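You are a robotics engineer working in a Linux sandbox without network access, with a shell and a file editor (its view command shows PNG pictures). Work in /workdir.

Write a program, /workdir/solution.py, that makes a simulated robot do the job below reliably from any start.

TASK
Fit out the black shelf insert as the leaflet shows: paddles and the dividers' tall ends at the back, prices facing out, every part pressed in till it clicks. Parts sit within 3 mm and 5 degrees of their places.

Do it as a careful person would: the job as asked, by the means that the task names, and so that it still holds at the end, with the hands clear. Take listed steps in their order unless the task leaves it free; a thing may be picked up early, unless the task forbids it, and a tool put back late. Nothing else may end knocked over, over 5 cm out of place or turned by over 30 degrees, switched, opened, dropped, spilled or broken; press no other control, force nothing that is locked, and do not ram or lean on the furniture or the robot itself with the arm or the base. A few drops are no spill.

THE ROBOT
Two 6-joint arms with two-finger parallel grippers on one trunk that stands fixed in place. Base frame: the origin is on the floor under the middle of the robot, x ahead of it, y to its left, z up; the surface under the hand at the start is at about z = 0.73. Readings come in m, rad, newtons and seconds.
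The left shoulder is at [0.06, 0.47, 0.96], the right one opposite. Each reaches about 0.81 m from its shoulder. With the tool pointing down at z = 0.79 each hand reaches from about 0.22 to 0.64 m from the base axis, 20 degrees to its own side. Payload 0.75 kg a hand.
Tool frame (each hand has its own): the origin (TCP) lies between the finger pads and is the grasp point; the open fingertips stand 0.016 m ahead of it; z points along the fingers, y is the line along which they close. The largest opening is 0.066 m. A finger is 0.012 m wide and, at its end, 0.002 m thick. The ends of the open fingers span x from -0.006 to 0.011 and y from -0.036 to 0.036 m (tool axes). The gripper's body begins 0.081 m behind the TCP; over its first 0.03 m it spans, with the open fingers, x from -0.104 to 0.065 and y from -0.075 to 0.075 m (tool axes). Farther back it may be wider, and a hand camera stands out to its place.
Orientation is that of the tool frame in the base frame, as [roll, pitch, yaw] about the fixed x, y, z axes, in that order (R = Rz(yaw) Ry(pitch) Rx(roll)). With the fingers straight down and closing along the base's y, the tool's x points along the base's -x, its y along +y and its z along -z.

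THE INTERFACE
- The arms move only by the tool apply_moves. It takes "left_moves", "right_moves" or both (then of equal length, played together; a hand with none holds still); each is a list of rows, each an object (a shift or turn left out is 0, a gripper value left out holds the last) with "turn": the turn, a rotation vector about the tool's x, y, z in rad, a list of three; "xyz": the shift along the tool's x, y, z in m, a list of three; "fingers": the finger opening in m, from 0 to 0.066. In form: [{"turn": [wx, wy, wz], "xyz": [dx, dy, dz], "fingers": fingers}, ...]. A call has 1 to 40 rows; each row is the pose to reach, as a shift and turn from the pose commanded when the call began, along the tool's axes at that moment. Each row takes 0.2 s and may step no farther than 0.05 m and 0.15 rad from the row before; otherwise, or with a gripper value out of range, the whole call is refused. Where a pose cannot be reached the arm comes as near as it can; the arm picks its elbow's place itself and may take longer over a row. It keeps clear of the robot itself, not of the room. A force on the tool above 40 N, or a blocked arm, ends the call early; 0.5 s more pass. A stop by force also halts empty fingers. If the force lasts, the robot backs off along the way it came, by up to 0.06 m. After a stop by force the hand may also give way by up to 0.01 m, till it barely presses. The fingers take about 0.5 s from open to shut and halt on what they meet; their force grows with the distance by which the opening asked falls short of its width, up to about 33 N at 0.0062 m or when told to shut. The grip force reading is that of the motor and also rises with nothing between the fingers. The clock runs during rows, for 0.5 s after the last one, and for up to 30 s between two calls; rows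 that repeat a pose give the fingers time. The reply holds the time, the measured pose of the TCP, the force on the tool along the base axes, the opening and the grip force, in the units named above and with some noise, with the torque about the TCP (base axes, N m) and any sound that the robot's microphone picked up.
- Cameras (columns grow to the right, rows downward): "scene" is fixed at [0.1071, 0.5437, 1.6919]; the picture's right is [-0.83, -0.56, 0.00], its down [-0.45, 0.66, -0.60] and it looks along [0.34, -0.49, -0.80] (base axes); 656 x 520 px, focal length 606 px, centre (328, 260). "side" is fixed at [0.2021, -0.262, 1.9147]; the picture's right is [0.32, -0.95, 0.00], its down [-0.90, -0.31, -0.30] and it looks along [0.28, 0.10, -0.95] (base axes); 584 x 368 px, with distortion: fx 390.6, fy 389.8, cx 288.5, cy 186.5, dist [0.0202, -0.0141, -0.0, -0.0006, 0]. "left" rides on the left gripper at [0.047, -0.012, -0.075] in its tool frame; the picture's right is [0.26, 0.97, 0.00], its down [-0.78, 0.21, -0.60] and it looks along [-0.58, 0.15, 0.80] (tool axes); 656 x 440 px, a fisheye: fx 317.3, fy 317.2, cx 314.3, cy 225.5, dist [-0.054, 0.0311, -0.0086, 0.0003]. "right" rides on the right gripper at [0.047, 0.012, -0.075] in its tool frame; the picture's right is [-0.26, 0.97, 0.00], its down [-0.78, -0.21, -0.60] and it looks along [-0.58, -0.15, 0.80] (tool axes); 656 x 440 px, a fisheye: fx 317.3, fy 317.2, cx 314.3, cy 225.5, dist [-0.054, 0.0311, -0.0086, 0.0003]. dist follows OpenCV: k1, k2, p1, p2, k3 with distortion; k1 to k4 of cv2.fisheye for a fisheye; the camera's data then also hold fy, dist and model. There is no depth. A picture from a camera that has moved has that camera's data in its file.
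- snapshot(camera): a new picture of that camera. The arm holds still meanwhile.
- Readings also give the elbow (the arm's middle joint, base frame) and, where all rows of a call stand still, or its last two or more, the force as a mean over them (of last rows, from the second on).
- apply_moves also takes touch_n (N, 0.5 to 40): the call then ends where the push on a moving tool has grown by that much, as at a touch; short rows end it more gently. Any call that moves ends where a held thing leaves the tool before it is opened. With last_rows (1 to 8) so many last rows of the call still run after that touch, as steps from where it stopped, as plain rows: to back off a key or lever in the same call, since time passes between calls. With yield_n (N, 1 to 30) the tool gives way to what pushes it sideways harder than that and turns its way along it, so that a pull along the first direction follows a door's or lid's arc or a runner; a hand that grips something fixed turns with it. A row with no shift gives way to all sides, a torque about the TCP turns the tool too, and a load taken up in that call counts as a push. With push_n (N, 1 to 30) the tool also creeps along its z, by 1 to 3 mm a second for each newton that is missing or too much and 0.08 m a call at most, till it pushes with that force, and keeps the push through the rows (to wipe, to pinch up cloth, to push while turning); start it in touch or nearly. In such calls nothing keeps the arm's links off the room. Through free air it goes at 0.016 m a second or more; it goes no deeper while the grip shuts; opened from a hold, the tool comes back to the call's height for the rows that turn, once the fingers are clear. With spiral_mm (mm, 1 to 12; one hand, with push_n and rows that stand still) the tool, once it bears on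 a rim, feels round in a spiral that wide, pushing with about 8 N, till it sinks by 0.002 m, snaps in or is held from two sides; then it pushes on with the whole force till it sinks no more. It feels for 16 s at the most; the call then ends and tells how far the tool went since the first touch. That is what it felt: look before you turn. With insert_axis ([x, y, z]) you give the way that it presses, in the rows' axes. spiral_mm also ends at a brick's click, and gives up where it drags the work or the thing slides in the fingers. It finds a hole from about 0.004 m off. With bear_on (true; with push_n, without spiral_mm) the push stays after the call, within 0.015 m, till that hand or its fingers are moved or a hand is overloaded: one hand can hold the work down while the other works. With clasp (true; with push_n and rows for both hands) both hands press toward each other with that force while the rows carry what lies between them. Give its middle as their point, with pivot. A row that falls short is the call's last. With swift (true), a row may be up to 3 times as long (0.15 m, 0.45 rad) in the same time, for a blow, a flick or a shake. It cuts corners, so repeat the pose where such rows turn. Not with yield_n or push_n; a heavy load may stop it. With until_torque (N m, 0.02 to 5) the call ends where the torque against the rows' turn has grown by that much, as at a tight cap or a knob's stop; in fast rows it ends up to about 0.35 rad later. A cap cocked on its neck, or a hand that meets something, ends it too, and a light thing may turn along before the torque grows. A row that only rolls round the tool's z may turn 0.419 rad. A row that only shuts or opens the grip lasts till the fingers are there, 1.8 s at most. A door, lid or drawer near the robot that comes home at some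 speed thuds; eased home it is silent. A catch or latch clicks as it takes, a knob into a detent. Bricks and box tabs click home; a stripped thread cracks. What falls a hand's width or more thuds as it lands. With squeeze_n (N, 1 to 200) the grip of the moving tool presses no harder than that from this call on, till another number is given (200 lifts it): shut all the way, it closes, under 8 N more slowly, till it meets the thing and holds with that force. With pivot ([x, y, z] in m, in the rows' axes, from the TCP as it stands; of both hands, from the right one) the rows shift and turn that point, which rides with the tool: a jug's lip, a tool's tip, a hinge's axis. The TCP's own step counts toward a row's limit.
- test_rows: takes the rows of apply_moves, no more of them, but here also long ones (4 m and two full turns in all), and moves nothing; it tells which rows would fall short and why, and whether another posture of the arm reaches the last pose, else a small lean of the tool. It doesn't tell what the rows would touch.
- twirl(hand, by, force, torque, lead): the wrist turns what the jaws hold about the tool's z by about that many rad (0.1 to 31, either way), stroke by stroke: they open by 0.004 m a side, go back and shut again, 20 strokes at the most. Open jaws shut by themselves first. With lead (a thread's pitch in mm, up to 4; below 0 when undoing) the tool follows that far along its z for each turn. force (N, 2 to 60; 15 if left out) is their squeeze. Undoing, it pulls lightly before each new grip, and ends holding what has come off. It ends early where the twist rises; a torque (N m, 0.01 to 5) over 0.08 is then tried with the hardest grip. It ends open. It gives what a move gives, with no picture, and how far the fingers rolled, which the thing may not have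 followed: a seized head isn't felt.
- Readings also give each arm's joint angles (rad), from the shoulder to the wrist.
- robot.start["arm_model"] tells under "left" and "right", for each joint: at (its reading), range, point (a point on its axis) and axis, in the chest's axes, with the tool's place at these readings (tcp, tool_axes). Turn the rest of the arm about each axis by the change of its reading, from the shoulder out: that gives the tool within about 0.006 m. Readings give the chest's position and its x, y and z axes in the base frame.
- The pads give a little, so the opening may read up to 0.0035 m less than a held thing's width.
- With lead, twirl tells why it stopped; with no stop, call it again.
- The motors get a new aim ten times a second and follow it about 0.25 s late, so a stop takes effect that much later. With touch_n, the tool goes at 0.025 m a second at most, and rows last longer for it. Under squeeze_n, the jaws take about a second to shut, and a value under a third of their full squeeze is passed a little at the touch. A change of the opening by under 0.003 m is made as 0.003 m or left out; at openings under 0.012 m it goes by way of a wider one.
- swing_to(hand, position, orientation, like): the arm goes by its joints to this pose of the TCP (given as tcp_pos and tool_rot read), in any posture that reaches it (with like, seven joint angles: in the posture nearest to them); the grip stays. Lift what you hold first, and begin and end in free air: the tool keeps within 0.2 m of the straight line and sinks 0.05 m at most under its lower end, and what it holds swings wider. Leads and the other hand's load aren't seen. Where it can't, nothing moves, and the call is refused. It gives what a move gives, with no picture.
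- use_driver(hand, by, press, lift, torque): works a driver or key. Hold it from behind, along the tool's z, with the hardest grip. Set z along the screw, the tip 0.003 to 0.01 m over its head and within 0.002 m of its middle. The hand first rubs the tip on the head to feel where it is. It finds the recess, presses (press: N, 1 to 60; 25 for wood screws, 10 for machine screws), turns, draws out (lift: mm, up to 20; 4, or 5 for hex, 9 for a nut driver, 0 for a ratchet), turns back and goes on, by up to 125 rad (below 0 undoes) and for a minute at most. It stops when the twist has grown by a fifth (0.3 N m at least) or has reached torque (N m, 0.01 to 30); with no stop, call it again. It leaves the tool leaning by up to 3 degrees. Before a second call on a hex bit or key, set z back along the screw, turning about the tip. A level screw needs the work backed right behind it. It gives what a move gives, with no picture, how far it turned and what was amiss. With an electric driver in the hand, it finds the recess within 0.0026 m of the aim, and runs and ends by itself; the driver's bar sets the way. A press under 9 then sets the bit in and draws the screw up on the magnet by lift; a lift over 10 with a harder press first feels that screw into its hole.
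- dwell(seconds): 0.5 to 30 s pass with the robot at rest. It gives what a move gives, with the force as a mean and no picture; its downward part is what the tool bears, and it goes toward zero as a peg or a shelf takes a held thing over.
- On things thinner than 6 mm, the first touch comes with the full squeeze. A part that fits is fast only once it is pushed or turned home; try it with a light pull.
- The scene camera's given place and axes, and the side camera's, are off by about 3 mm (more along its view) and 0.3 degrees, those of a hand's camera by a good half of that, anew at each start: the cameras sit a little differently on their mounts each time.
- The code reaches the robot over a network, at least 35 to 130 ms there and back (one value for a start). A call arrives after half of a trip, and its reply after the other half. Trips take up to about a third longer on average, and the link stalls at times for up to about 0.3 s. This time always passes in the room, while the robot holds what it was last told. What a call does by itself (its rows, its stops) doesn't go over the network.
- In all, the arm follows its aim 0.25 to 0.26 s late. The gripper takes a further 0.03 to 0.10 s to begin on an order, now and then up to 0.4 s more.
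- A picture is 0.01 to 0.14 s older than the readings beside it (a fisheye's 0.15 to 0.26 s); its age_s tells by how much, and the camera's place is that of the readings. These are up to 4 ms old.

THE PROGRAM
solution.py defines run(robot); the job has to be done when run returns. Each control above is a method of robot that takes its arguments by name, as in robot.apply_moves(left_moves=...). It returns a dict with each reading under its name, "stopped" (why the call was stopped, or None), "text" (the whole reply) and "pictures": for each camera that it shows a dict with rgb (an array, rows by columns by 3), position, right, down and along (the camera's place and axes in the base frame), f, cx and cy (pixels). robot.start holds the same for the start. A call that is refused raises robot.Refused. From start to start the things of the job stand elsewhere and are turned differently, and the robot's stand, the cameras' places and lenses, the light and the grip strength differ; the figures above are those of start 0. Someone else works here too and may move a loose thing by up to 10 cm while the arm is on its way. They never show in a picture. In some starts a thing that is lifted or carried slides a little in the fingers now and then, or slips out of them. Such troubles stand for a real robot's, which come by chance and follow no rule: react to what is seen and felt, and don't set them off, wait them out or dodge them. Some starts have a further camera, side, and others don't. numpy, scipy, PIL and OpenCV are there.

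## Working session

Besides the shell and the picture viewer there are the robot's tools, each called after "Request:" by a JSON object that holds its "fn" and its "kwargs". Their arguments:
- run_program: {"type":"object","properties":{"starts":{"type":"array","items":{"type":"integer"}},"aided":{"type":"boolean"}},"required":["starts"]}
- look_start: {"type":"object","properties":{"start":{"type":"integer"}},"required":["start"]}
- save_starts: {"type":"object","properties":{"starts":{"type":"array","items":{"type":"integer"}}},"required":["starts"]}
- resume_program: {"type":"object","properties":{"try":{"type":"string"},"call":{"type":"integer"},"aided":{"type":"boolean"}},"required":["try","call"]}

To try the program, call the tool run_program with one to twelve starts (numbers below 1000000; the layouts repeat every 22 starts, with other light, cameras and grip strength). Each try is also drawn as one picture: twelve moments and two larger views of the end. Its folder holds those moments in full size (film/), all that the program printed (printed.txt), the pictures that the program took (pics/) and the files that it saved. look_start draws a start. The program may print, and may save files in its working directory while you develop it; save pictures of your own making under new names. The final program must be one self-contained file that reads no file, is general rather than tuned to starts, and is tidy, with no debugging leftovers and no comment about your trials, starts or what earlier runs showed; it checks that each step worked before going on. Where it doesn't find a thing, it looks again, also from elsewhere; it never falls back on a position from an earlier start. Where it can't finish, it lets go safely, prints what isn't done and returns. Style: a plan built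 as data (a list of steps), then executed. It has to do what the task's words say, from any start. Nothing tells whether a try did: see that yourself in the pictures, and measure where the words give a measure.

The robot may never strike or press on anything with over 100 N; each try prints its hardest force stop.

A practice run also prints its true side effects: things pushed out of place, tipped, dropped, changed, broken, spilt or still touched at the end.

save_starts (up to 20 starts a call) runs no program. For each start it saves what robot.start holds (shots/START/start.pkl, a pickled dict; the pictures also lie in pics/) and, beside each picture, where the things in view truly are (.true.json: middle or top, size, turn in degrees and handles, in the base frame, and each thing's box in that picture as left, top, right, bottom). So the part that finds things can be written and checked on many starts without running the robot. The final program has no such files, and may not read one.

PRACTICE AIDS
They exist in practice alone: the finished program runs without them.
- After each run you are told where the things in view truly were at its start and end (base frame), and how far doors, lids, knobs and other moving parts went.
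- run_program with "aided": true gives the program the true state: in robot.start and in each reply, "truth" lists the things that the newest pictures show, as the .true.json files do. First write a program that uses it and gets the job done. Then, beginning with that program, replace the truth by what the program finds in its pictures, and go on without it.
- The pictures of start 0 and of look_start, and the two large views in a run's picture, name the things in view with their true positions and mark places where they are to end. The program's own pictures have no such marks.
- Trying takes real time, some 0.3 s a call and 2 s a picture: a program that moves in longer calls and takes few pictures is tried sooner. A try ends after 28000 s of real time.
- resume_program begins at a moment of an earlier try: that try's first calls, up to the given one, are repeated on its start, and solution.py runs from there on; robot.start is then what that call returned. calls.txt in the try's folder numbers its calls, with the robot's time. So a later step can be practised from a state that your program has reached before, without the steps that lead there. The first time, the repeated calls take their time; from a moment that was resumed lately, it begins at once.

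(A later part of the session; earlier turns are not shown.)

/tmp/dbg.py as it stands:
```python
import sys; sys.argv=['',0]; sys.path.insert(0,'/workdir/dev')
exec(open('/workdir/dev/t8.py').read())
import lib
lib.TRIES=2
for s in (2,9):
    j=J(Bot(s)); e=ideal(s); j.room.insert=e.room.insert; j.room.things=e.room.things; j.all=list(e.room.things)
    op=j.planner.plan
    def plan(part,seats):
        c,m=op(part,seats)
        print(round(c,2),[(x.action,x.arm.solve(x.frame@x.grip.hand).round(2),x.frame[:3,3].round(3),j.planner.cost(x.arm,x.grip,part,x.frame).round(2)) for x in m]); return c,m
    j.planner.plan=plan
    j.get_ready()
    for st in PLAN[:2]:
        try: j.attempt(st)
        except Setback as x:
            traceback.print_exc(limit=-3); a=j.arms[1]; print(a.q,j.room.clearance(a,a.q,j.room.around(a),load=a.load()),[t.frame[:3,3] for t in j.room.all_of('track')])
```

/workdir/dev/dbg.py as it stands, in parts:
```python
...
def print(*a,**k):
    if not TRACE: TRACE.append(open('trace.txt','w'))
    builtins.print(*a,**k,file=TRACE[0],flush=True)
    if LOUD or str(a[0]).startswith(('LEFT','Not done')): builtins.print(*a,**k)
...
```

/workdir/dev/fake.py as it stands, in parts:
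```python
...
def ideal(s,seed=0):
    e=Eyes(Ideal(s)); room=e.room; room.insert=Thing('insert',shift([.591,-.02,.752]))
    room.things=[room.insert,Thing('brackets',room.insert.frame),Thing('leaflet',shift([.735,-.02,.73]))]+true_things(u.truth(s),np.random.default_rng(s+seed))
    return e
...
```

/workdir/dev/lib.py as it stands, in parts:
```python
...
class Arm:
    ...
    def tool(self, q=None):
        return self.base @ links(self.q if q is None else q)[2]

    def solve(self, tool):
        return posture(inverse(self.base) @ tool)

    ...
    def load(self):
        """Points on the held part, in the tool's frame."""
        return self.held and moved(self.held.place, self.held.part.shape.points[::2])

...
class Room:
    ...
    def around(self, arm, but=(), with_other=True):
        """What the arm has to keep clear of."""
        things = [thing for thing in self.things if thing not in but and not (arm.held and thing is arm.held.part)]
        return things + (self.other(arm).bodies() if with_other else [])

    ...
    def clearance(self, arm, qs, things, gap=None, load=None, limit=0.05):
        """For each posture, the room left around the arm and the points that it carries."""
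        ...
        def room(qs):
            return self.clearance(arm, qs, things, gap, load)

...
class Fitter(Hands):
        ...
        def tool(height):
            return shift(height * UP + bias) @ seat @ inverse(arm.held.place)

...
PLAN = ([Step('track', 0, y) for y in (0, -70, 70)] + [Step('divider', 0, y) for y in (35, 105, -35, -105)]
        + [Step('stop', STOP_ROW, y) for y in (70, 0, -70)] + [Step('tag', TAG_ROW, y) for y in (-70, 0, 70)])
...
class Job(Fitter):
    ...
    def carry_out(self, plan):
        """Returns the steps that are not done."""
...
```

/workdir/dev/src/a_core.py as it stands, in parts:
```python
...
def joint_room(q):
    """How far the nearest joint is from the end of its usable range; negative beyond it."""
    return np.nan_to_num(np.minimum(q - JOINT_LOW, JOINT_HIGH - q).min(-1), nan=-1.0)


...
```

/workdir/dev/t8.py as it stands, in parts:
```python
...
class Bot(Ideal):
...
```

```bash
cd /workdir/dev; cat src/j_fit.py src/k_job.py; cat dbg.py x5.py mk.py
```

```text
# ---------------------------------------------------------------- pressing in

PRESS_FORCES = (14, 22, 29, 35)
HOVER = 0.012
PROUD = 0.0018  # how high a part stands in its seat until it clicks
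SEATED_DOUBT = [0.02, 0.02, 0.02, 0.0015, 0.0015, 0.0015]

# Where shut fingertips may bear on a part that stands or lies, each with the axis of the narrow edge there, if any.
TOPS = {'track': [((-10, 0, 6), None), ((10, 0, 6), None)], 'divider': [((0, 0, 60), X), ((-15, 0, 60), X)],
        'stop': [((0, 0, 51), Y)], 'tag': [((0, 0, 38), Y)]}
FLANKS = {'track': [((44, 0, 26), Z), ((-40, 0, 3), X)], 'divider': [((0, 0, 25), None), ((-35, 0, 22), None), ((40, 0, 25), None)],
          'stop': [((0, 0, 22), None)], 'tag': [((0, 0, 19), None)]}


def seat_miss(part, seat):
    """How far the part's foot is beside its seat, and how high above it, at its worst corner."""
    foot = part.shape.corners[part.shape.corners[:, Z] < 1e-6]
    offsets = moved(inverse(seat) @ part.frame, foot) - foot
    return np.abs(offsets[:, :2]).max(), offsets[:, Z].max()


class Fitter(Hands):
    """The moves at the insert, and those made with shut fingertips."""

    def pinned_views(self, arms):
        views = [self.snap(arm, 1.5 * CAMERA_DOUBT) for arm in arms]
        for view in views:
            pin(view, self.room.insert, self.room.things)
        return views

    def fit(self, part, move):
        """Lowers the held part into its seat and presses it till it clicks, through the grip or else with the fingertips."""
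        arm, seat, watcher = move.arm, move.frame, self.room.other(move.arm)
        self.park(watcher)
        self.reach(arm, shift(0.03 * UP) @ seat @ inverse(arm.held.place))
        self.visit(watcher, outline(Thing(part.kind, shift(HOVER * UP) @ seat)), 0.19, self.pinned_views([arm]))
        self.measure_held(arm, self.pinned_views([watcher, arm]))
        clicks = self.clicks()
        for _ in range(4):
            self.lower(arm, seat)
            tips_clear = moved(inverse(seat) @ arm.tool(), hand_skin(arm.gap))[:, Z].min() > 0.007
            central = length(moved(inverse(arm.held.place), PAD)[:2]) < 0.032
            if seat_miss(part, seat)[1] < 0.0045 and tips_clear and central:
                self.press(arm, clicks, PRESS_FORCES[:2])
            if self.clicks() > clicks:
                break
            self.measure_held(arm, self.pinned_views([watcher, arm]))
            beside, above = seat_miss(part, seat)
            trace('down', beside, above)
            if beside < 0.002 and above < 0.0048:
                break
            arm.slide(shift(0.012 * UP) @ arm.tool(), 0.03)
        else:
            raise Setback(f'the {part.kind} does not go into its seat')
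        self.let_go(arm, NARROW_SPREAD)
        self.check_seat(part, seat, self.pinned_views([watcher, arm]), self.clicks() > clicks)

    def clicks(self):
        return sum(arm.clicks for arm in self.arms)

    def lower(self, arm, seat):
        """Lines the held part up just over the ribs, and lets it down."""
        part, bias = arm.held.part, np.zeros(3)

        def tool(height):
            return shift(height * UP + bias) @ seat @ inverse(arm.held.place)

        for attempt in range(4):
            arm.slide(tool(HOVER + 0.01))
            arm.slide(tool(HOVER - 0.002), 0.03)
            if attempt == 0:
                self.measure_held(arm, self.pinned_views([self.room.other(arm), arm]))
            trace('hover', seat_miss(part, seat), (part.frame - seat)[:3, 3])
            if seat_miss(part, seat)[0] < 0.0011:
                break
            bias = bias - 0.4 * (attempt > 0) * (part.frame - seat)[:3, 3] * [1, 1, 0]
        arm.slide(tool(-0.003), 0.02, free=False)
        trace('lowered', seat_miss(part, seat), (part.frame - seat)[:3, 3])

    def press(self, arm, clicks, forces):
        """Presses ever harder till there is a click or the arm's force limit is met, then lets up."""
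        with contextlib.suppress(Setback):
            for force in forces:
                if self.clicks() == clicks:
                    arm.press(force)
                    trace('press %d' % force, arm)
        arm.relax()

    def check_seat(self, part, seat, views, clicked):
        """Notes the part as seated if it has clicked and the pictures show it in its place."""
        before = part.frame = shift((not clicked) * PROUD * UP) @ seat
        shares = fit_in_views(part, views, self.room.things, seat, SEATED_DOUBT,
                              changes_about(seat, yaw=(4 * DEG, DEG), x=(0.006, 0.0015), y=(0.006, 0.0015), z=(0.006, 0.003)))
        trace('seat', part, views, before, self.room.things, shares)
        beside, above = seat_miss(part, seat)
        if not (shares > 0.3).any() and not clicked:
            raise Lost(part)
        part.seated = clicked and beside < 0.003 and above < 0.004
        if part.seated:
            part.frame = seat

    def touches(self, part, ways):
        """Arms and tool poses, best first, whose shut fingertips bear on the part and can move along these shifts."""
        room, found = self.room, []
        turns = np.array([rot(Z, azimuth * DEG) @ rot(X, lean * DEG) @ rot(Y, tip * DEG) @ DOWN
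                          for azimuth in range(0, 360, 10) for lean in range(-48, 49, 8) for tip in range(-48, 49, 12)])
        for rank, (point, edge) in enumerate((TOPS if part.frame[Z, Z] > 0.7 else FLANKS)[part.kind]):
            above = moved(part.frame, np.array(point) * MM) + 0.1 * UP
            top = above - part.cast(above, -UP[None])[0][0] * UP
            usable = turns if edge is None else turns[(np.abs(turns[:, Z, X]) < 0.1) & (np.abs(turns[:, :, X] @ part.frame[:3, edge]) < 0.8)]
            tips = hand_skin(0)[hand_skin(0)[:, Z] > FINGERTIP[Z] - 1e-4] @ np.swapaxes(usable, 1, 2)
            low = tips[..., Z] < tips[..., Z].min(1, keepdims=True) + 1e-4
            tools = pose(usable, top - (tips * low[..., None]).sum(1) / low.sum(1)[:, None])
            for arm in self.arms:
                qs = arm.solve(shift(np.array(ways))[:, None] @ tools)
                costs = strain(joint_room(qs).min(0) - 0.02) + 2 * (1 + tools[:, Z, Z]) + 0.4 * rank
                found += [(costs[i], arm, tools[i], qs[:, i]) for i in np.nonzero(np.isfinite(costs))[0]]
        others = [thing for thing in room.things if thing is not part]
        for _, arm, tool, qs in sorted(found, key=lambda option: option[0])[:300]:
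            if (room.clearance(arm, qs, others, 0.0).min() > 0.002
                    and room.clearance(arm, arm.solve(shift(0.004 * UP) @ tool), [part], 0.0)[0] > 0.001):
                yield arm, tool

    def bring_fingertips(self, part, ways):
        """Brings a hand's shut fingertips over the part; returns the arm and the tool's pose on the part."""
        for arm, tool in itertools.islice(self.touches(part, ways), 3):
            if self.travel(arm, arm.solve(shift(0.03 * UP) @ tool), 0.0):
                return arm, inverse(part.frame) @ tool
        raise Setback(f'no fingertip reaches the {part.kind}')

    def press_home(self, part, seat):
        """Presses a part that stands in its seat with the shut fingertips."""
        part.frame, clicks = seat, self.clicks()
        for arm in self.arms:
            if self.room.holder(part) is None and arm is not next(self.touches(part, [0.03 * UP, 0.002 * UP]), [None])[0]:
                self.park(arm)
        arm, hand = self.bring_fingertips(part, [0.03 * UP, 0.002 * UP])
        watcher = self.room.other(arm)
        self.visit(watcher, outline(part), 0.19)
        self.check_seat(part, seat, self.pinned_views([watcher]), False)
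        if seat_miss(part, seat)[0] > 0.0035:
            raise Setback(f'the {part.kind} is not in its seat')
        arm.slide(shift(0.012 * UP) @ seat @ hand)
        arm.slide(shift(-0.002 * UP) @ seat @ hand, 0.02, free=False)
        trace('poke', arm, seat @ hand)
        self.press(arm, clicks, PRESS_FORCES)
        arm.slide(shift(0.03 * UP) @ arm.tool(), 0.04)
        self.check_seat(part, seat, self.pinned_views([watcher]), self.clicks() > clicks)
        if not part.seated:
            raise Setback(f'the {part.kind} has not clicked in')

    def drag(self, part):
        """Draws a part that no grip reaches toward the nearer shoulder and into the open, with the fingertips on top."""
        room = self.room
        others = [thing for thing in room.things if thing is not part]

        def gaps(way):
            points = outline(part) + np.linspace(0, 1, 6)[:, None, None] * way + 0.004 * UP
            inside = (points[..., :2] - room.insert.frame[:2, 3] - TABLE_EDGES[:, None, None]) * np.array([1, -1])[:, None, None, None]
            return np.min([thing.distance(points, 0.08).min(1) for thing in others] + [inside.min((0, 2, 3)) - 0.02], 0)

        def cost(way):
            reach = min(length((part.middle + way - arm.base[:3, 3])[:2]) for arm in self.arms)
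            return 20 * max(reach - 0.55, 0) + 1.5 * np.exp(-gaps(way)[-1] / 0.03)

        ways = [rot(Z, turn * DEG)[:, X] * far for turn in range(0, 360, 20) for far in (0.04, 0.08)]
        ways = [way for way in ways if gaps(way).min() > min(gaps(way)[0], 0.005) - 0.002]
        for way in sorted(ways, key=cost)[:8]:
            path = [0.03 * UP, 0 * UP, way / 2, way, way + 0.03 * UP]
            if next(self.touches(part, path), None):
                for arm in self.arms:
                    self.park(arm)
                arm, hand = self.bring_fingertips(part, path)
                tool = shift(-0.008 * UP) @ part.frame @ hand
                arm.slide(tool, 0.03, free=False)
                arm.slide(shift(way) @ tool, 0.03, free=False)
                trace('drag', arm, shift(way) @ tool)
                arm.slide(shift(0.04 * UP) @ arm.tool(), 0.04)
                part.frame = shift(way) @ part.frame
                raise Lost(part)
        raise Setback(f'the {part.kind} lies out of reach')
# ---------------------------------------------------------------- the job

Step = namedtuple('Step', 'kind x y')  # a part and its seat in the insert's frame, in mm

# The leaflet's order of kinds; within a kind, the seats that are hardest to reach come first.
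PLAN = ([Step('track', 0, y) for y in (0, -70, 70)] + [Step('divider', 0, y) for y in (35, 105, -35, -105)]
        + [Step('stop', STOP_ROW, y) for y in (70, 0, -70)] + [Step('tag', TAG_ROW, y) for y in (-70, 0, 70)])
TRIES = 10


class Job(Fitter):
    def __init__(self, robot):
        super().__init__(robot)
        self.tag_colours = {}

    def get_ready(self):
        """Finds the insert, calibrates the arms on it, finds the parts and reads the leaflet."""
        self.find_insert()
        views = self.calibrate()
        views += self.take_stock(earlier=views)
        self.read_leaflet(views)

    def read_leaflet(self, views):
        room = self.room
        for arm in self.arms[::-1] * 2:
            for leaflet in room.all_of('leaflet'):
                order = read_tag_order(leaflet, best_views(leaflet, views, room.things, 5), room.things)
                if order:
                    self.tag_colours = dict(zip(LANES, order))
                    return
        raise Setback('the leaflet cannot be read')

    def seats(self, step):
        turns = (0, np.pi) if step.kind == 'stop' else (0,)
        return [self.room.insert.frame @ pose(rot(Z, turn), [step.x * MM, step.y * MM, 0]) for turn in turns]

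    def candidates(self, step):
        colour = self.tag_colours[step.y] if step.kind == 'tag' else None
        parts = [part for part in self.room.all_of(step.kind) if not part.seated and part.colour == colour]
        return [part for part in parts if self.room.holder(part)] or parts

    def attempt(self, step):
        """One try at a step, from whatever state the last one left."""
        seats = self.seats(step)
        if not self.candidates(step):
            self.take_stock()
        if not self.candidates(step):
            raise Setback(f'no {step.kind} is to be seen')
        placed = [(part, seat) for part in self.candidates(step) for seat in seats
                  if not self.room.holder(part) and np.less(seat_miss(part, seat), (0.002, 0.005)).all()]
        if placed:
            return self.press_home(*placed[0])
        (cost, moves), part = min(((self.planner.plan(part, seats), part) for part in self.candidates(step)),
                                  key=lambda option: option[0][0])
        trace('plan', step, cost, [(m.action, m.arm.name, round(m.grip.width * 1e3)) for m in moves])
        if not moves:
            self.drag(part)
        for move in moves:
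            trace('move', move.action)
            getattr(self, move.action)(part, move)
        if not part.seated:
            self.press_home(part, moves[-1].frame)

    def recover(self, setback):
        """Frees the hands from what they touch, and looks for a part that has gone astray."""
        lost = setback.part if isinstance(setback, Lost) and not self.room.holder(setback.part) else None
        for arm in self.arms:
            if arm.held and not arm.gap > max(arm.held.grip.width - 0.004, 0.0008):
                lost, arm.held = arm.held.part, None
        for arm in self.arms:
            if self.room.clearance(arm, arm.q, self.room.around(arm), load=arm.load())[0] < 0.01:
                if not arm.held:
                    arm.grip(opening(arm.gap, 0.012))
                arm.slide(backed_off(arm.tool(), APPROACH, bool(self.room.other(arm).held)), 0.04)
            if arm.astray:
                arm.swing(arm.q)
        if lost:
            centre, count = lost.middle, len(self.room.all_of(lost.kind))
            for arm in self.arms:
                self.park(arm)
            self.room.things.remove(lost)
            self.take_stock(centre, 0.17)
            if len(self.room.all_of(lost.kind)) < count:
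                self.take_stock()

    def persist(self, action, *arguments):
        """Tries an action again and again, recovering in between; tells whether it worked."""
        setback = None
        for _ in range(TRIES):
            try:
                if setback:
                    self.recover(setback)
                action(*arguments)
                return True
            except (Setback, self.robot.Refused) as trouble:
                print(f'Setback: {trouble}')
                setback = trouble
        return False

    def carry_out(self, plan):
        """Returns the steps that are not done."""
        if not self.persist(self.get_ready):
            return plan
        for i, step in enumerate(plan):
            if not self.persist(self.attempt, step):
                return plan[i:]
        for arm in self.arms:
            self.park(arm)
        return []


def run(robot):
    left = Job(robot).carry_out(PLAN)
    for step in left:
        print(f'Not done: the {step.kind} at {step.y} mm from the middle')
    if not left:
        print('All parts have clicked into their seats.')
import pickle,time,base64,re
np.set_printoptions(precision=3,suppress=True,linewidth=200)
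def pack(v): return dict({k:x for k,x in v.__dict__.items() if k not in('image','fields','rgb','sight')},jpg=cv2.imencode('.png',v.rgb)[1],sight16=cv2.imencode('.png',(v.sight*1e4).astype(np.uint16))[1])
def mm(x): return (np.asarray(x)*1e3).round(1)
LOG=[]; SPY=[]
import builtins
TRACE=[]
def print(*a,**k):
    if not TRACE: TRACE.append(open('trace.txt','w'))
    builtins.print(*a,**k,file=TRACE[0],flush=True)
    if LOUD or str(a[0]).startswith(('LEFT','Not done')): builtins.print(*a,**k)
LOUD=False
class Spy:
    def __init__(s,r): s.r=r; s.start=r.start; s.Refused=r.Refused; s.n=0; s.loud=False; s.clock=0; SPY.append(s)
    def __getattr__(s,k):
        def f(**a):
            rep=getattr(s.r,k)(**a); s.n+=1; s.clock=rep.get('clock',s.clock)
            extra=[l for l in rep['text'].splitlines() if not re.match(r'(left_|right_|clock|chest|\w+ joints allow)',l)]
            if k!='snapshot' and (s.loud or rep.get('stopped') or 'sound' in rep['text']): print('   >',s.n,k,extra,[x for x in rep if not re.match('left|right|chest|clock|text|pictures|stopped|truth',x)])
            return rep
        return f
def show(arm,tag,want=None):
    print(tag,arm.name[0],'gap',mm(arm.gap),'F',arm.force,('pos',mm(arm.tool()[:3,3])) if want is None else 'err %s %s'%(mm(arm.tool()[:3,3]-want[:3,3]),mm(to_twist(inverse(want)@arm.tool())[:3])))
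def trace(tag,*a):
    if tag=='guesses': return
    if isinstance(a[0],Arm): show(a[0],' '+tag,*a[1:])
    elif isinstance(a[0],Thing):
        part,views,before,others,shares=a
        print('  #%d'%len(LOG),tag,part.kind,mm(to_twist(inverse(before)@part.frame)),shares.round(2))
        LOG.append(dict(tag=tag,kind=part.kind,frame=part.frame,before=before,views=[pack(v) for v in views],others=[(t.kind,t.frame) for t in others if t is not part and t.kind in SHAPES],call=SPY[0].n))
    elif tag=='stock':
        print('  #%d'%len(LOG),tag,' '.join('%s%s(%.3f,%.3f,%.3f t%d)'%(t.colour or '',t.kind[:3],*t.middle,np.degrees(np.arccos(min(t.frame[2,2],1)))) for t in a[0][2:] if not t.seated))
        LOG.append(dict(tag=tag,things=[(t.kind,t.frame,t.colour,t.seated) for t in a[0]],views=[pack(v) for v in a[1]],call=SPY[0].n))
    elif tag in('plan','move'):
        if tag=='plan': a=[a[0].kind,a[0].y,'%.1f'%a[1],''.join({'take':n[0].upper()+str(w),'put':'_','hold_out':'^','take_over':n[0].upper()+str(w),'fit':'.'}[m] for m,n,w in a[2]) or 'DRAG']
        print('==' if tag=='plan' else '-',*a,'call',SPY[0].n,'t',SPY[0].clock,'cpu %d'%time.process_time())
        if tag=='plan' and JOB: checkpoint()
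    else: print(' ',tag,*[mm(x) for x in a])
JOB=[]; CHECK={}
def checkpoint():
    e=JOB[0]; T=e.room.things
    CHECK[SPY[0].n]=pickle.dumps(dict(things=[(t.kind,t.frame,t.colour,t.seated) for t in T],tags=e.tag_colours,
        arms=[dict({k:v for k,v in a.__dict__.items() if k not in('robot','lag','held')},lag=a.lag.__dict__,held=a.held and (T.index(a.held.part),tuple(a.held.grip),a.held.place)) for a in e.arms]))
def save():
    pickle.dump(LOG,open('log.pkl','wb'))
    if JOB: pickle.dump(dict(check=CHECK,lenses=[{k:v for k,v in l.__dict__.items() if k not in('image','fields')} for l in JOB[0].lenses.values()]),open('check.pkl','wb'))
def revive(e,run,call):
    C=pickle.load(open(f'/workdir/runs/{run}/check.pkl','rb')); d=pickle.loads(C['check'][call]); T=[]
    for k,f,c,s in d['things']: t=Thing(k,f); t.colour,t.seated=c,s; T.append(t)
    e.room.things=T; e.room.insert=T[0]; e.tag_colours=d['tags']
    for a,k,l in zip(e.arms,d['arms'],C['lenses']):
        a.lag.__dict__.update(k.pop('lag')); h=k.pop('held'); a.__dict__.update(k); a.held=h and Held(T[h[0]],Grip(*h[1]),h[2])
        v=View.__new__(View); v.__dict__.update(l); e.lenses[a]=v
def run(robot):
    robot=Spy(robot); e=Job(robot); JOB.append(e)
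    try: print('LEFT',e.carry_out(PLAN),robot.clock,time.process_time())
    finally: save()
import glob,sys,os
os.chdir('/workdir/dev')
parts=[open(f).read().strip('\n') for f in sorted(glob.glob('src/*.py'))]
src='\n\n\n'.join(parts)+'\n'
open('lib.py','w').write(src)
for f in sys.argv[1:]: src+='\n\n'+open(f).read()
open('/workdir/solution.py','w').write(src)
print(len(src.splitlines()),'lines')
```

```bash
cd /workdir/dev; cat t8.py fake.py ed.py sb.sh st.py; ls ../runs | tail -20; ls ../shots/1; nproc; free -g
```

```text
from fake import *
import lib,sys,traceback
class Bot(Ideal):
    def __init__(s,n): super().__init__(n); s.gap={'left':.066,'right':.066}; s.width=0; s.snaps=0
    def reply(s):
        r=super().reply()
        for h in s.gap: r[h+'_finger_gap']=s.gap[h]
        return r
    def apply_moves(s,**k):
        for h in s.gap:
            for m in k.get(h+'_moves',[]):
                if 'fingers' in m: s.gap[h]=max(m['fingers'],s.width)
        return super().apply_moves(**k)
class J(Job):
    def refit(s,p,v,e): p.frame=e
    def measure_held(s,*a): pass
    def snap(s,arm,*a):
        s.robot.snaps+=1
        return super().snap(arm,*a)
    def pinned_views(s,arms): return [s.snap(a) for a in arms]
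    def close_on(s,arm,part,grip,in_air=False):
        s.robot.width=grip.width; super().close_on(arm,part,grip,in_air); s.robot.width=0
    def press(s,arm,c,f): arm.clicks+=(not arm.held or not POKE)
    def check_seat(s,part,seat,views,clicked): part.frame=seat; part.seated=clicked
    def take_stock(s,*a,**k): s.room.things+=[t for t in s.all if t not in s.room.things]
    def get_ready(s):
        for arm in s.arms: arm.swing(s.room.home(arm)); arm.lag.weights*=0; arm.lag.spread*=0
        for arm in s.arms: s.lenses[arm]=s.snap(arm)
        s.tag_colours=dict(zip(LANES,PAINTS['tag']))
out=[]
def tr(tag,*a):
    if tag=='plan': out.append('%s:%s'%(a[0].kind[:2],''.join({'take':n[0].upper()+str(w),'put':'_','hold_out':'^','take_over':n[0].upper()+str(w),'fit':''}[m] for m,n,w in a[2]) or 'DRAG'))
lib.trace=tr
POKE=int(sys.argv[1])//100; seed=int(sys.argv[1])%100; P=None
for s in map(int,sys.argv[2:]):
    j=J(Bot(s)); e=ideal(s,seed*100); j.room.insert=e.room.insert; j.room.things=e.room.things; j.all=list(e.room.things); t=time.time(); out.clear()
    if P: 
        for k in PARTS: pass
    try: left=j.carry_out(PLAN)
    except Exception: traceback.print_exc(); left='crash'
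    print(s,'LEFT',len(left),'%ds calls %d rows %d snaps %d'%(time.time()-t,j.robot.calls,j.robot.rows,j.robot.snaps),' '.join(out),flush=True)
from lib import *
import u
class Still:
    """robot stub that only serves the start pictures"""
    class Refused(Exception): pass
    def __init__(s,n): s.start=u.start(n)
    def snapshot(s,camera): return s.start
    def swing_to(s,**k): return s.start
def overlay(view,things,scale=2,g=0.8,others=(),mask=True):
    rgb=u.gam(view.rgb,g)
    if mask: rgb=np.where((view.sight<1)[...,None],(rgb*0.7+[0,0,60]).astype(np.uint8),rgb)
    im=cv2.resize(rgb,None,fx=scale,fy=scale,interpolation=cv2.INTER_CUBIC)
    for t in things:
        for p in view.edges(t,others,2000).pixels:
            x,y=np.round((p+0.5)*scale-0.5).astype(int); im[y:y+(2 if scale>1 else 1),x:x+(2 if scale>1 else 1)]=(255,0,0)
    return im
class Ideal(Still):
    """stub whose arms follow the rows exactly"""
    def __init__(s,n):
        s.start=u.start(n); s.calls=0; s.rows=0
        s.P={h:pose(Rotation.from_euler('xyz',s.start[h+'_tool_rot']).as_matrix(),s.start[h+'_tcp_pos']) for h in('left','right')}
        s.C={h:inverse(s.P[h])@picture_frame(s.start['pictures'][h]) for h in s.P}
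    def reply(s):
        r=dict(s.start,stopped=None)
        for h,P in s.P.items(): r[h+'_tcp_pos']=P[:3,3]; r[h+'_tool_rot']=Rotation.from_matrix(P[:3,:3]).as_euler('xyz')
        return r
    def swing_to(s,hand,position,orientation,like): s.P[hand]=pose(Rotation.from_euler('xyz',orientation).as_matrix(),position); return s.reply()
    def apply_moves(s,**k):
        for h in s.P:
            if h+'_moves' in k:
                F=np.array([np.eye(4)]+[from_twist(m['turn']+m['xyz']) for m in k[h+'_moves']]); d,a=apart(F[:-1],F[1:]); assert d.max()<.05 and a.max()<.15,(d,a)
                s.P[h]=s.P[h]@F[-1]; s.calls+=1; s.rows+=len(F)
        return s.reply()
    def snapshot(s,camera):
        p=dict(s.start['pictures'][camera])
        if camera in s.P: C=s.P[camera]@s.C[camera]; p.update(position=C[:3,3],right=C[:3,0],down=C[:3,1],along=C[:3,2])
        return dict(pictures={camera:p})
import pickle,glob,time
np.set_printoptions(precision=3,suppress=True,linewidth=200)
def unpack(d):
    v=View.__new__(View); v.__dict__.update(d); v.image=cv2.GaussianBlur(16*np.sqrt(v.rgb.astype(np.float32)),(0,0),0.7); v.fields={}; return v
def load(s,run='011'):
    d=pickle.load(open(f'/workdir/runs/{run}_start{s}/log.pkl','rb')); e=Eyes(Ideal(s))
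    for a,k,l in zip(e.arms,d['arms'],d['lenses']): a.__dict__.update(k); e.lenses[a]=unpack(l)
    e.room.insert=Thing('insert',d['insert']); e.room.things=[e.room.insert]
    return e,{k:list(map(unpack,d[k])) for k in('cal','fixed','survey')}
def crop(view,things,size=300,others=(),scale=2,mask=False):
    im=overlay(view,things,scale,others=others,mask=mask); c=view.project(things[0].middle)*scale
    x=int(np.clip(c[0]-size/2,0,im.shape[1]-size)); y=int(np.clip(c[1]-size/2,0,im.shape[0]-size)); return im[y:y+size,x:x+size].copy()
NAME={'pusher track':'track','shelf divider':'divider','front stop':'stop','tag rack':'rack'}
def compare(s,things):
    tr=[t for t in u.truth(s)]
    for t in things:
        c=min(tr,key=lambda k:length(np.array(k['centre'])-t.middle)); tilt=np.degrees(np.arccos(t.frame[2,2]))
        print(' ',t.kind,NAME.get(c['name'],c['name']),((t.middle-c['centre'])*1e3).round(1),round(tilt),c['tilt'],getattr(t,'share',0),t.colour or '')
def seat(ins,x,y,turn=0): return ins.frame@pose(rot(Z,turn),[x*MM,y*MM,0])
def true_things(tr,rng=None,table=.73):
    out=[]
    for c in tr:
        k=NAME.get(c['name'],'tag' if 'lane tag' in c['name'] else None)
        if not k: continue
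        r=RESTS[k][0 if c['tilt']<45 else 1+(rng.integers(2) if rng else 0)]
        y=-r[:3,Y]; 
        if abs(y[2])>.5: yaw=(c['yaw']+90)*DEG-np.arctan2(r[1,0],r[0,0])
        else: yaw=c['yaw']*DEG-np.arctan2(y[1],y[0])
        t=Thing(k,pose(rot(Z,yaw),c['centre'][:2]+[table+(.008 if k=='tag' else 0)])@r)
        if k=='tag': t.colour=c['name'].split()[0]
        out.append(t)
    return out
def ideal(s,seed=0):
    e=Eyes(Ideal(s)); room=e.room; room.insert=Thing('insert',shift([.591,-.02,.752]))
    room.things=[room.insert,Thing('brackets',room.insert.frame),Thing('leaflet',shift([.735,-.02,.73]))]+true_things(u.truth(s),np.random.default_rng(s+seed))
    return e
def unpack2(d):
    d=dict(d); d['rgb']=cv2.imdecode(d.pop('jpg'),cv2.IMREAD_UNCHANGED); d['sight']=cv2.imdecode(d.pop('sight16'),cv2.IMREAD_UNCHANGED).astype(np.float32)/1e4
    return unpack(d)
def log(run):
    L=pickle.load(open(f'/workdir/runs/{run}/log.pkl','rb')); return L
def entry(x):
    return Thing(x['kind'],x['frame']),[unpack2(v) for v in x['views']],[Thing(k,f) for k,f in x['others']]
def sub(p,*pairs):
    p='/workdir/dev/src/'+p; s=open(p).read()
    for a,b in pairs:
        assert a in s,(p,a)
        s=s.replace(a,b)
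    open(p,'w').write(s)
def cut(p,a,b,new):
    p='/workdir/dev/src/'+p; s=open(p).read(); i=s.index(a); j=s.index(b,i) if b else len(s); open(p,'w').write(s[:i]+new+s[j:])
#!/bin/bash
# sb.sh RUN before after : context of each setback
grep -v "^insert\|^tra.* \[(\|^div.* \[(\|^stop \[(\|^rack \[(\|^tag \[(" /workdir/runs/$1/trace.txt | grep -B${2:-3} -A${3:-0} "Setback" | cut -c1-190
import sys,re,glob,numpy as np,collections
np.set_printoptions(precision=1,suppress=True,linewidth=200)
def nums(s): return np.array([float(x) for x in re.findall(r'-?\d+\.?\d*',s)])
E=collections.defaultdict(list)
for d in sorted(glob.glob('/workdir/runs/%s_*'%sys.argv[1])):
    f=d+'/trace.txt'
    import os
    if not os.path.exists(f): f=d+'/printed.txt'
    out=[];cur=''
    for l in open(f):
        m=re.match(r"== (\w+)",l)
        if m: out.append(' '+m[1][:2]+':')
        m=re.match(r" (close|shut|put|poke|drag) \w gap.*err \[(.*?)\]",l)
        if m: E[m[1]].append(nums(m[2]))
        if m and m[1]=='poke': out.append('p')
        m=re.match(r" press (\d+)",l)
        if m: out.append(m[1]+',')
        if l.startswith('Setback'): out.append('!')
    print(d[-8:],''.join(out))
for k,v in E.items():
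    v=np.array(v); print(k,len(v),'mean',v.mean(0),'sd',v.std(0),'z pct',np.percentile(v[:,2],[1,10,50,90,99]),'xy',np.percentile(np.hypot(v[:,0],v[:,1]),[50,90,99]))
006_start0
007_start1
007_start2
007_start3
008_start3
009_start4
009_start5
010_start6
011_start1
011_start11
011_start16
011_start5
012_start1
013_start1
014_start1
015_start1
015_start11
015_start16
015_start5
016_start16
pics
start.pkl
2
               total        used        free      shared  buff/cache   available
Mem:               3           0           3           0           0           3
Swap:              0           0           0
```

```bash
cd /workdir/dev; export OMP_NUM_THREADS=1; python3 mk.py; (timeout 560 python3 t8.py 100 2 9 > o1.txt 2>&1 &) ; timeout 560 python3 t8.py 1 2 9 > o2.txt 2>&1; sleep 5; cat o1.txt o2.txt | cut -c1-260
```

```text
2019 lines
Setback: the stop is not where it was
2 LEFT 0 92s calls 369 rows 5470 snaps 214 tr:R40 tr:R6_R5_R38 tr:R6^L40 di:L4 di:L4 di:L4_R4 di:L4^R4 st:R9_L58 st:R58 st:DRAG st:R58 ta:L7_R7 ta:L7 ta:L7
Setback: the right arm finds no way there
Setback: the right arm finds no way there
Setback: the right arm finds no way there
Setback: the right arm finds no way there
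Setback: the right arm cannot reach that
Setback: the right arm cannot reach that
Setback: the right arm cannot reach that
Setback: the right arm cannot reach that
Setback: the right arm cannot reach that
Setback: the right arm cannot reach that
9 LEFT 12 18s calls 48 rows 655 snaps 23 tr:R5_R40 tr:R5_R38 tr:_R38 tr:_R38 tr:_R38
Setback: the stop is not where it was
2 LEFT 0 83s calls 348 rows 4997 snaps 194 tr:R40 tr:R5_R5_R38 tr:R6^L40 di:L4 di:L4 di:L4_R4 di:L4^R4 st:R9_L58 st:R58 st:DRAG st:R9_R58 ta:L7_R7 ta:L7 ta:L7
Setback: the stop is not where it was
9 LEFT 0 98s calls 369 rows 5495 snaps 207 tr:R6_R5_R40 tr:R5_R38 tr:R6^L40 di:L4 di:L4 di:L4^R4 di:L4^R4 st:R9_L58 st:R58 st:DRAG st:R58_R58 ta:L7_R7 ta:L7 ta:L7
```

```bash
cd /workdir/dev; export OMP_NUM_THREADS=1; cat > t13.py <<'E'
import sys
src=open('t8.py').read().split("POKE=int")[0]
exec(src)
POKE=1
class K(J):
    def reach(s,arm,tool,fingers=None):
        try: super().reach(arm,tool,fingers)
        except Setback:
            goal=arm.solve(tool); T=s.room.around(arm)
            print('q',arm.q,joint_room(arm.q),'goal',goal,joint_room(goal),'clear',s.room.clearance(arm,np.array([arm.q,goal]),T,load=arm.load()))
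            print(arm.tool(), arm.held.part.middle)
            for t in T: print(t.kind,t.middle,s.room.clearance(arm,np.array([arm.q,goal]),[t],load=arm.load()))
            sys.exit()
s=9;j=K(Bot(s)); e=ideal(s,0); j.room.insert=e.room.insert; j.room.things=e.room.things; j.all=list(e.room.things)
j.carry_out(PLAN)
E
python3 t13.py
```

```text
q [-0.044  0.955  0.882  0.292  1.304  1.537] 0.23489287997878971 goal [-0.132  0.761  1.888  1.558  1.279 -2.629] 0.270501376967887 clear [0.002 0.029]
[[ 0.084  0.996  0.024  0.633]
 [ 0.957 -0.087  0.277 -0.44 ]
 [ 0.278 -0.    -0.961  0.814]
 [ 0.     0.     0.     1.   ]] [ 0.68  -0.412  0.79 ]
insert [ 0.568 -0.02   0.745] [0.002 0.03 ]
brackets [ 0.571 -0.02   0.733] [0.002 0.03 ]
leaflet [ 0.813 -0.02   0.861] [0.002 0.03 ]
stop [ 0.442 -0.438  0.736] [0.002 0.029]
stop [ 0.543 -0.206  0.736] [0.002 0.03 ]
stop [ 0.687 -0.171  0.736] [0.002 0.03 ]
tag [0.426 0.31  0.757] [0.002 0.03 ]
track [ 0.591 -0.02   0.781] [0.002 0.03 ]
track [ 0.737 -0.305  0.75 ] [0.002 0.03 ]
tag [0.454 0.227 0.757] [0.002 0.03 ]
divider [0.584 0.259 0.76 ] [0.002 0.03 ]
divider [0.605 0.171 0.736] [0.002 0.03 ]
divider [0.613 0.308 0.76 ] [0.002 0.03 ]
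divider [0.643 0.412 0.736] [0.002 0.03 ]
rack [0.426 0.31  0.739] [0.002 0.03 ]
tag [0.398 0.394 0.757] [0.002 0.03 ]
arm [0.025 0.474 1.121] [0.002 0.03 ]
arm [0.123 0.462 1.237] [0.002 0.03 ]
arm [0.325 0.44  1.095] [0.002 0.03 ]
```

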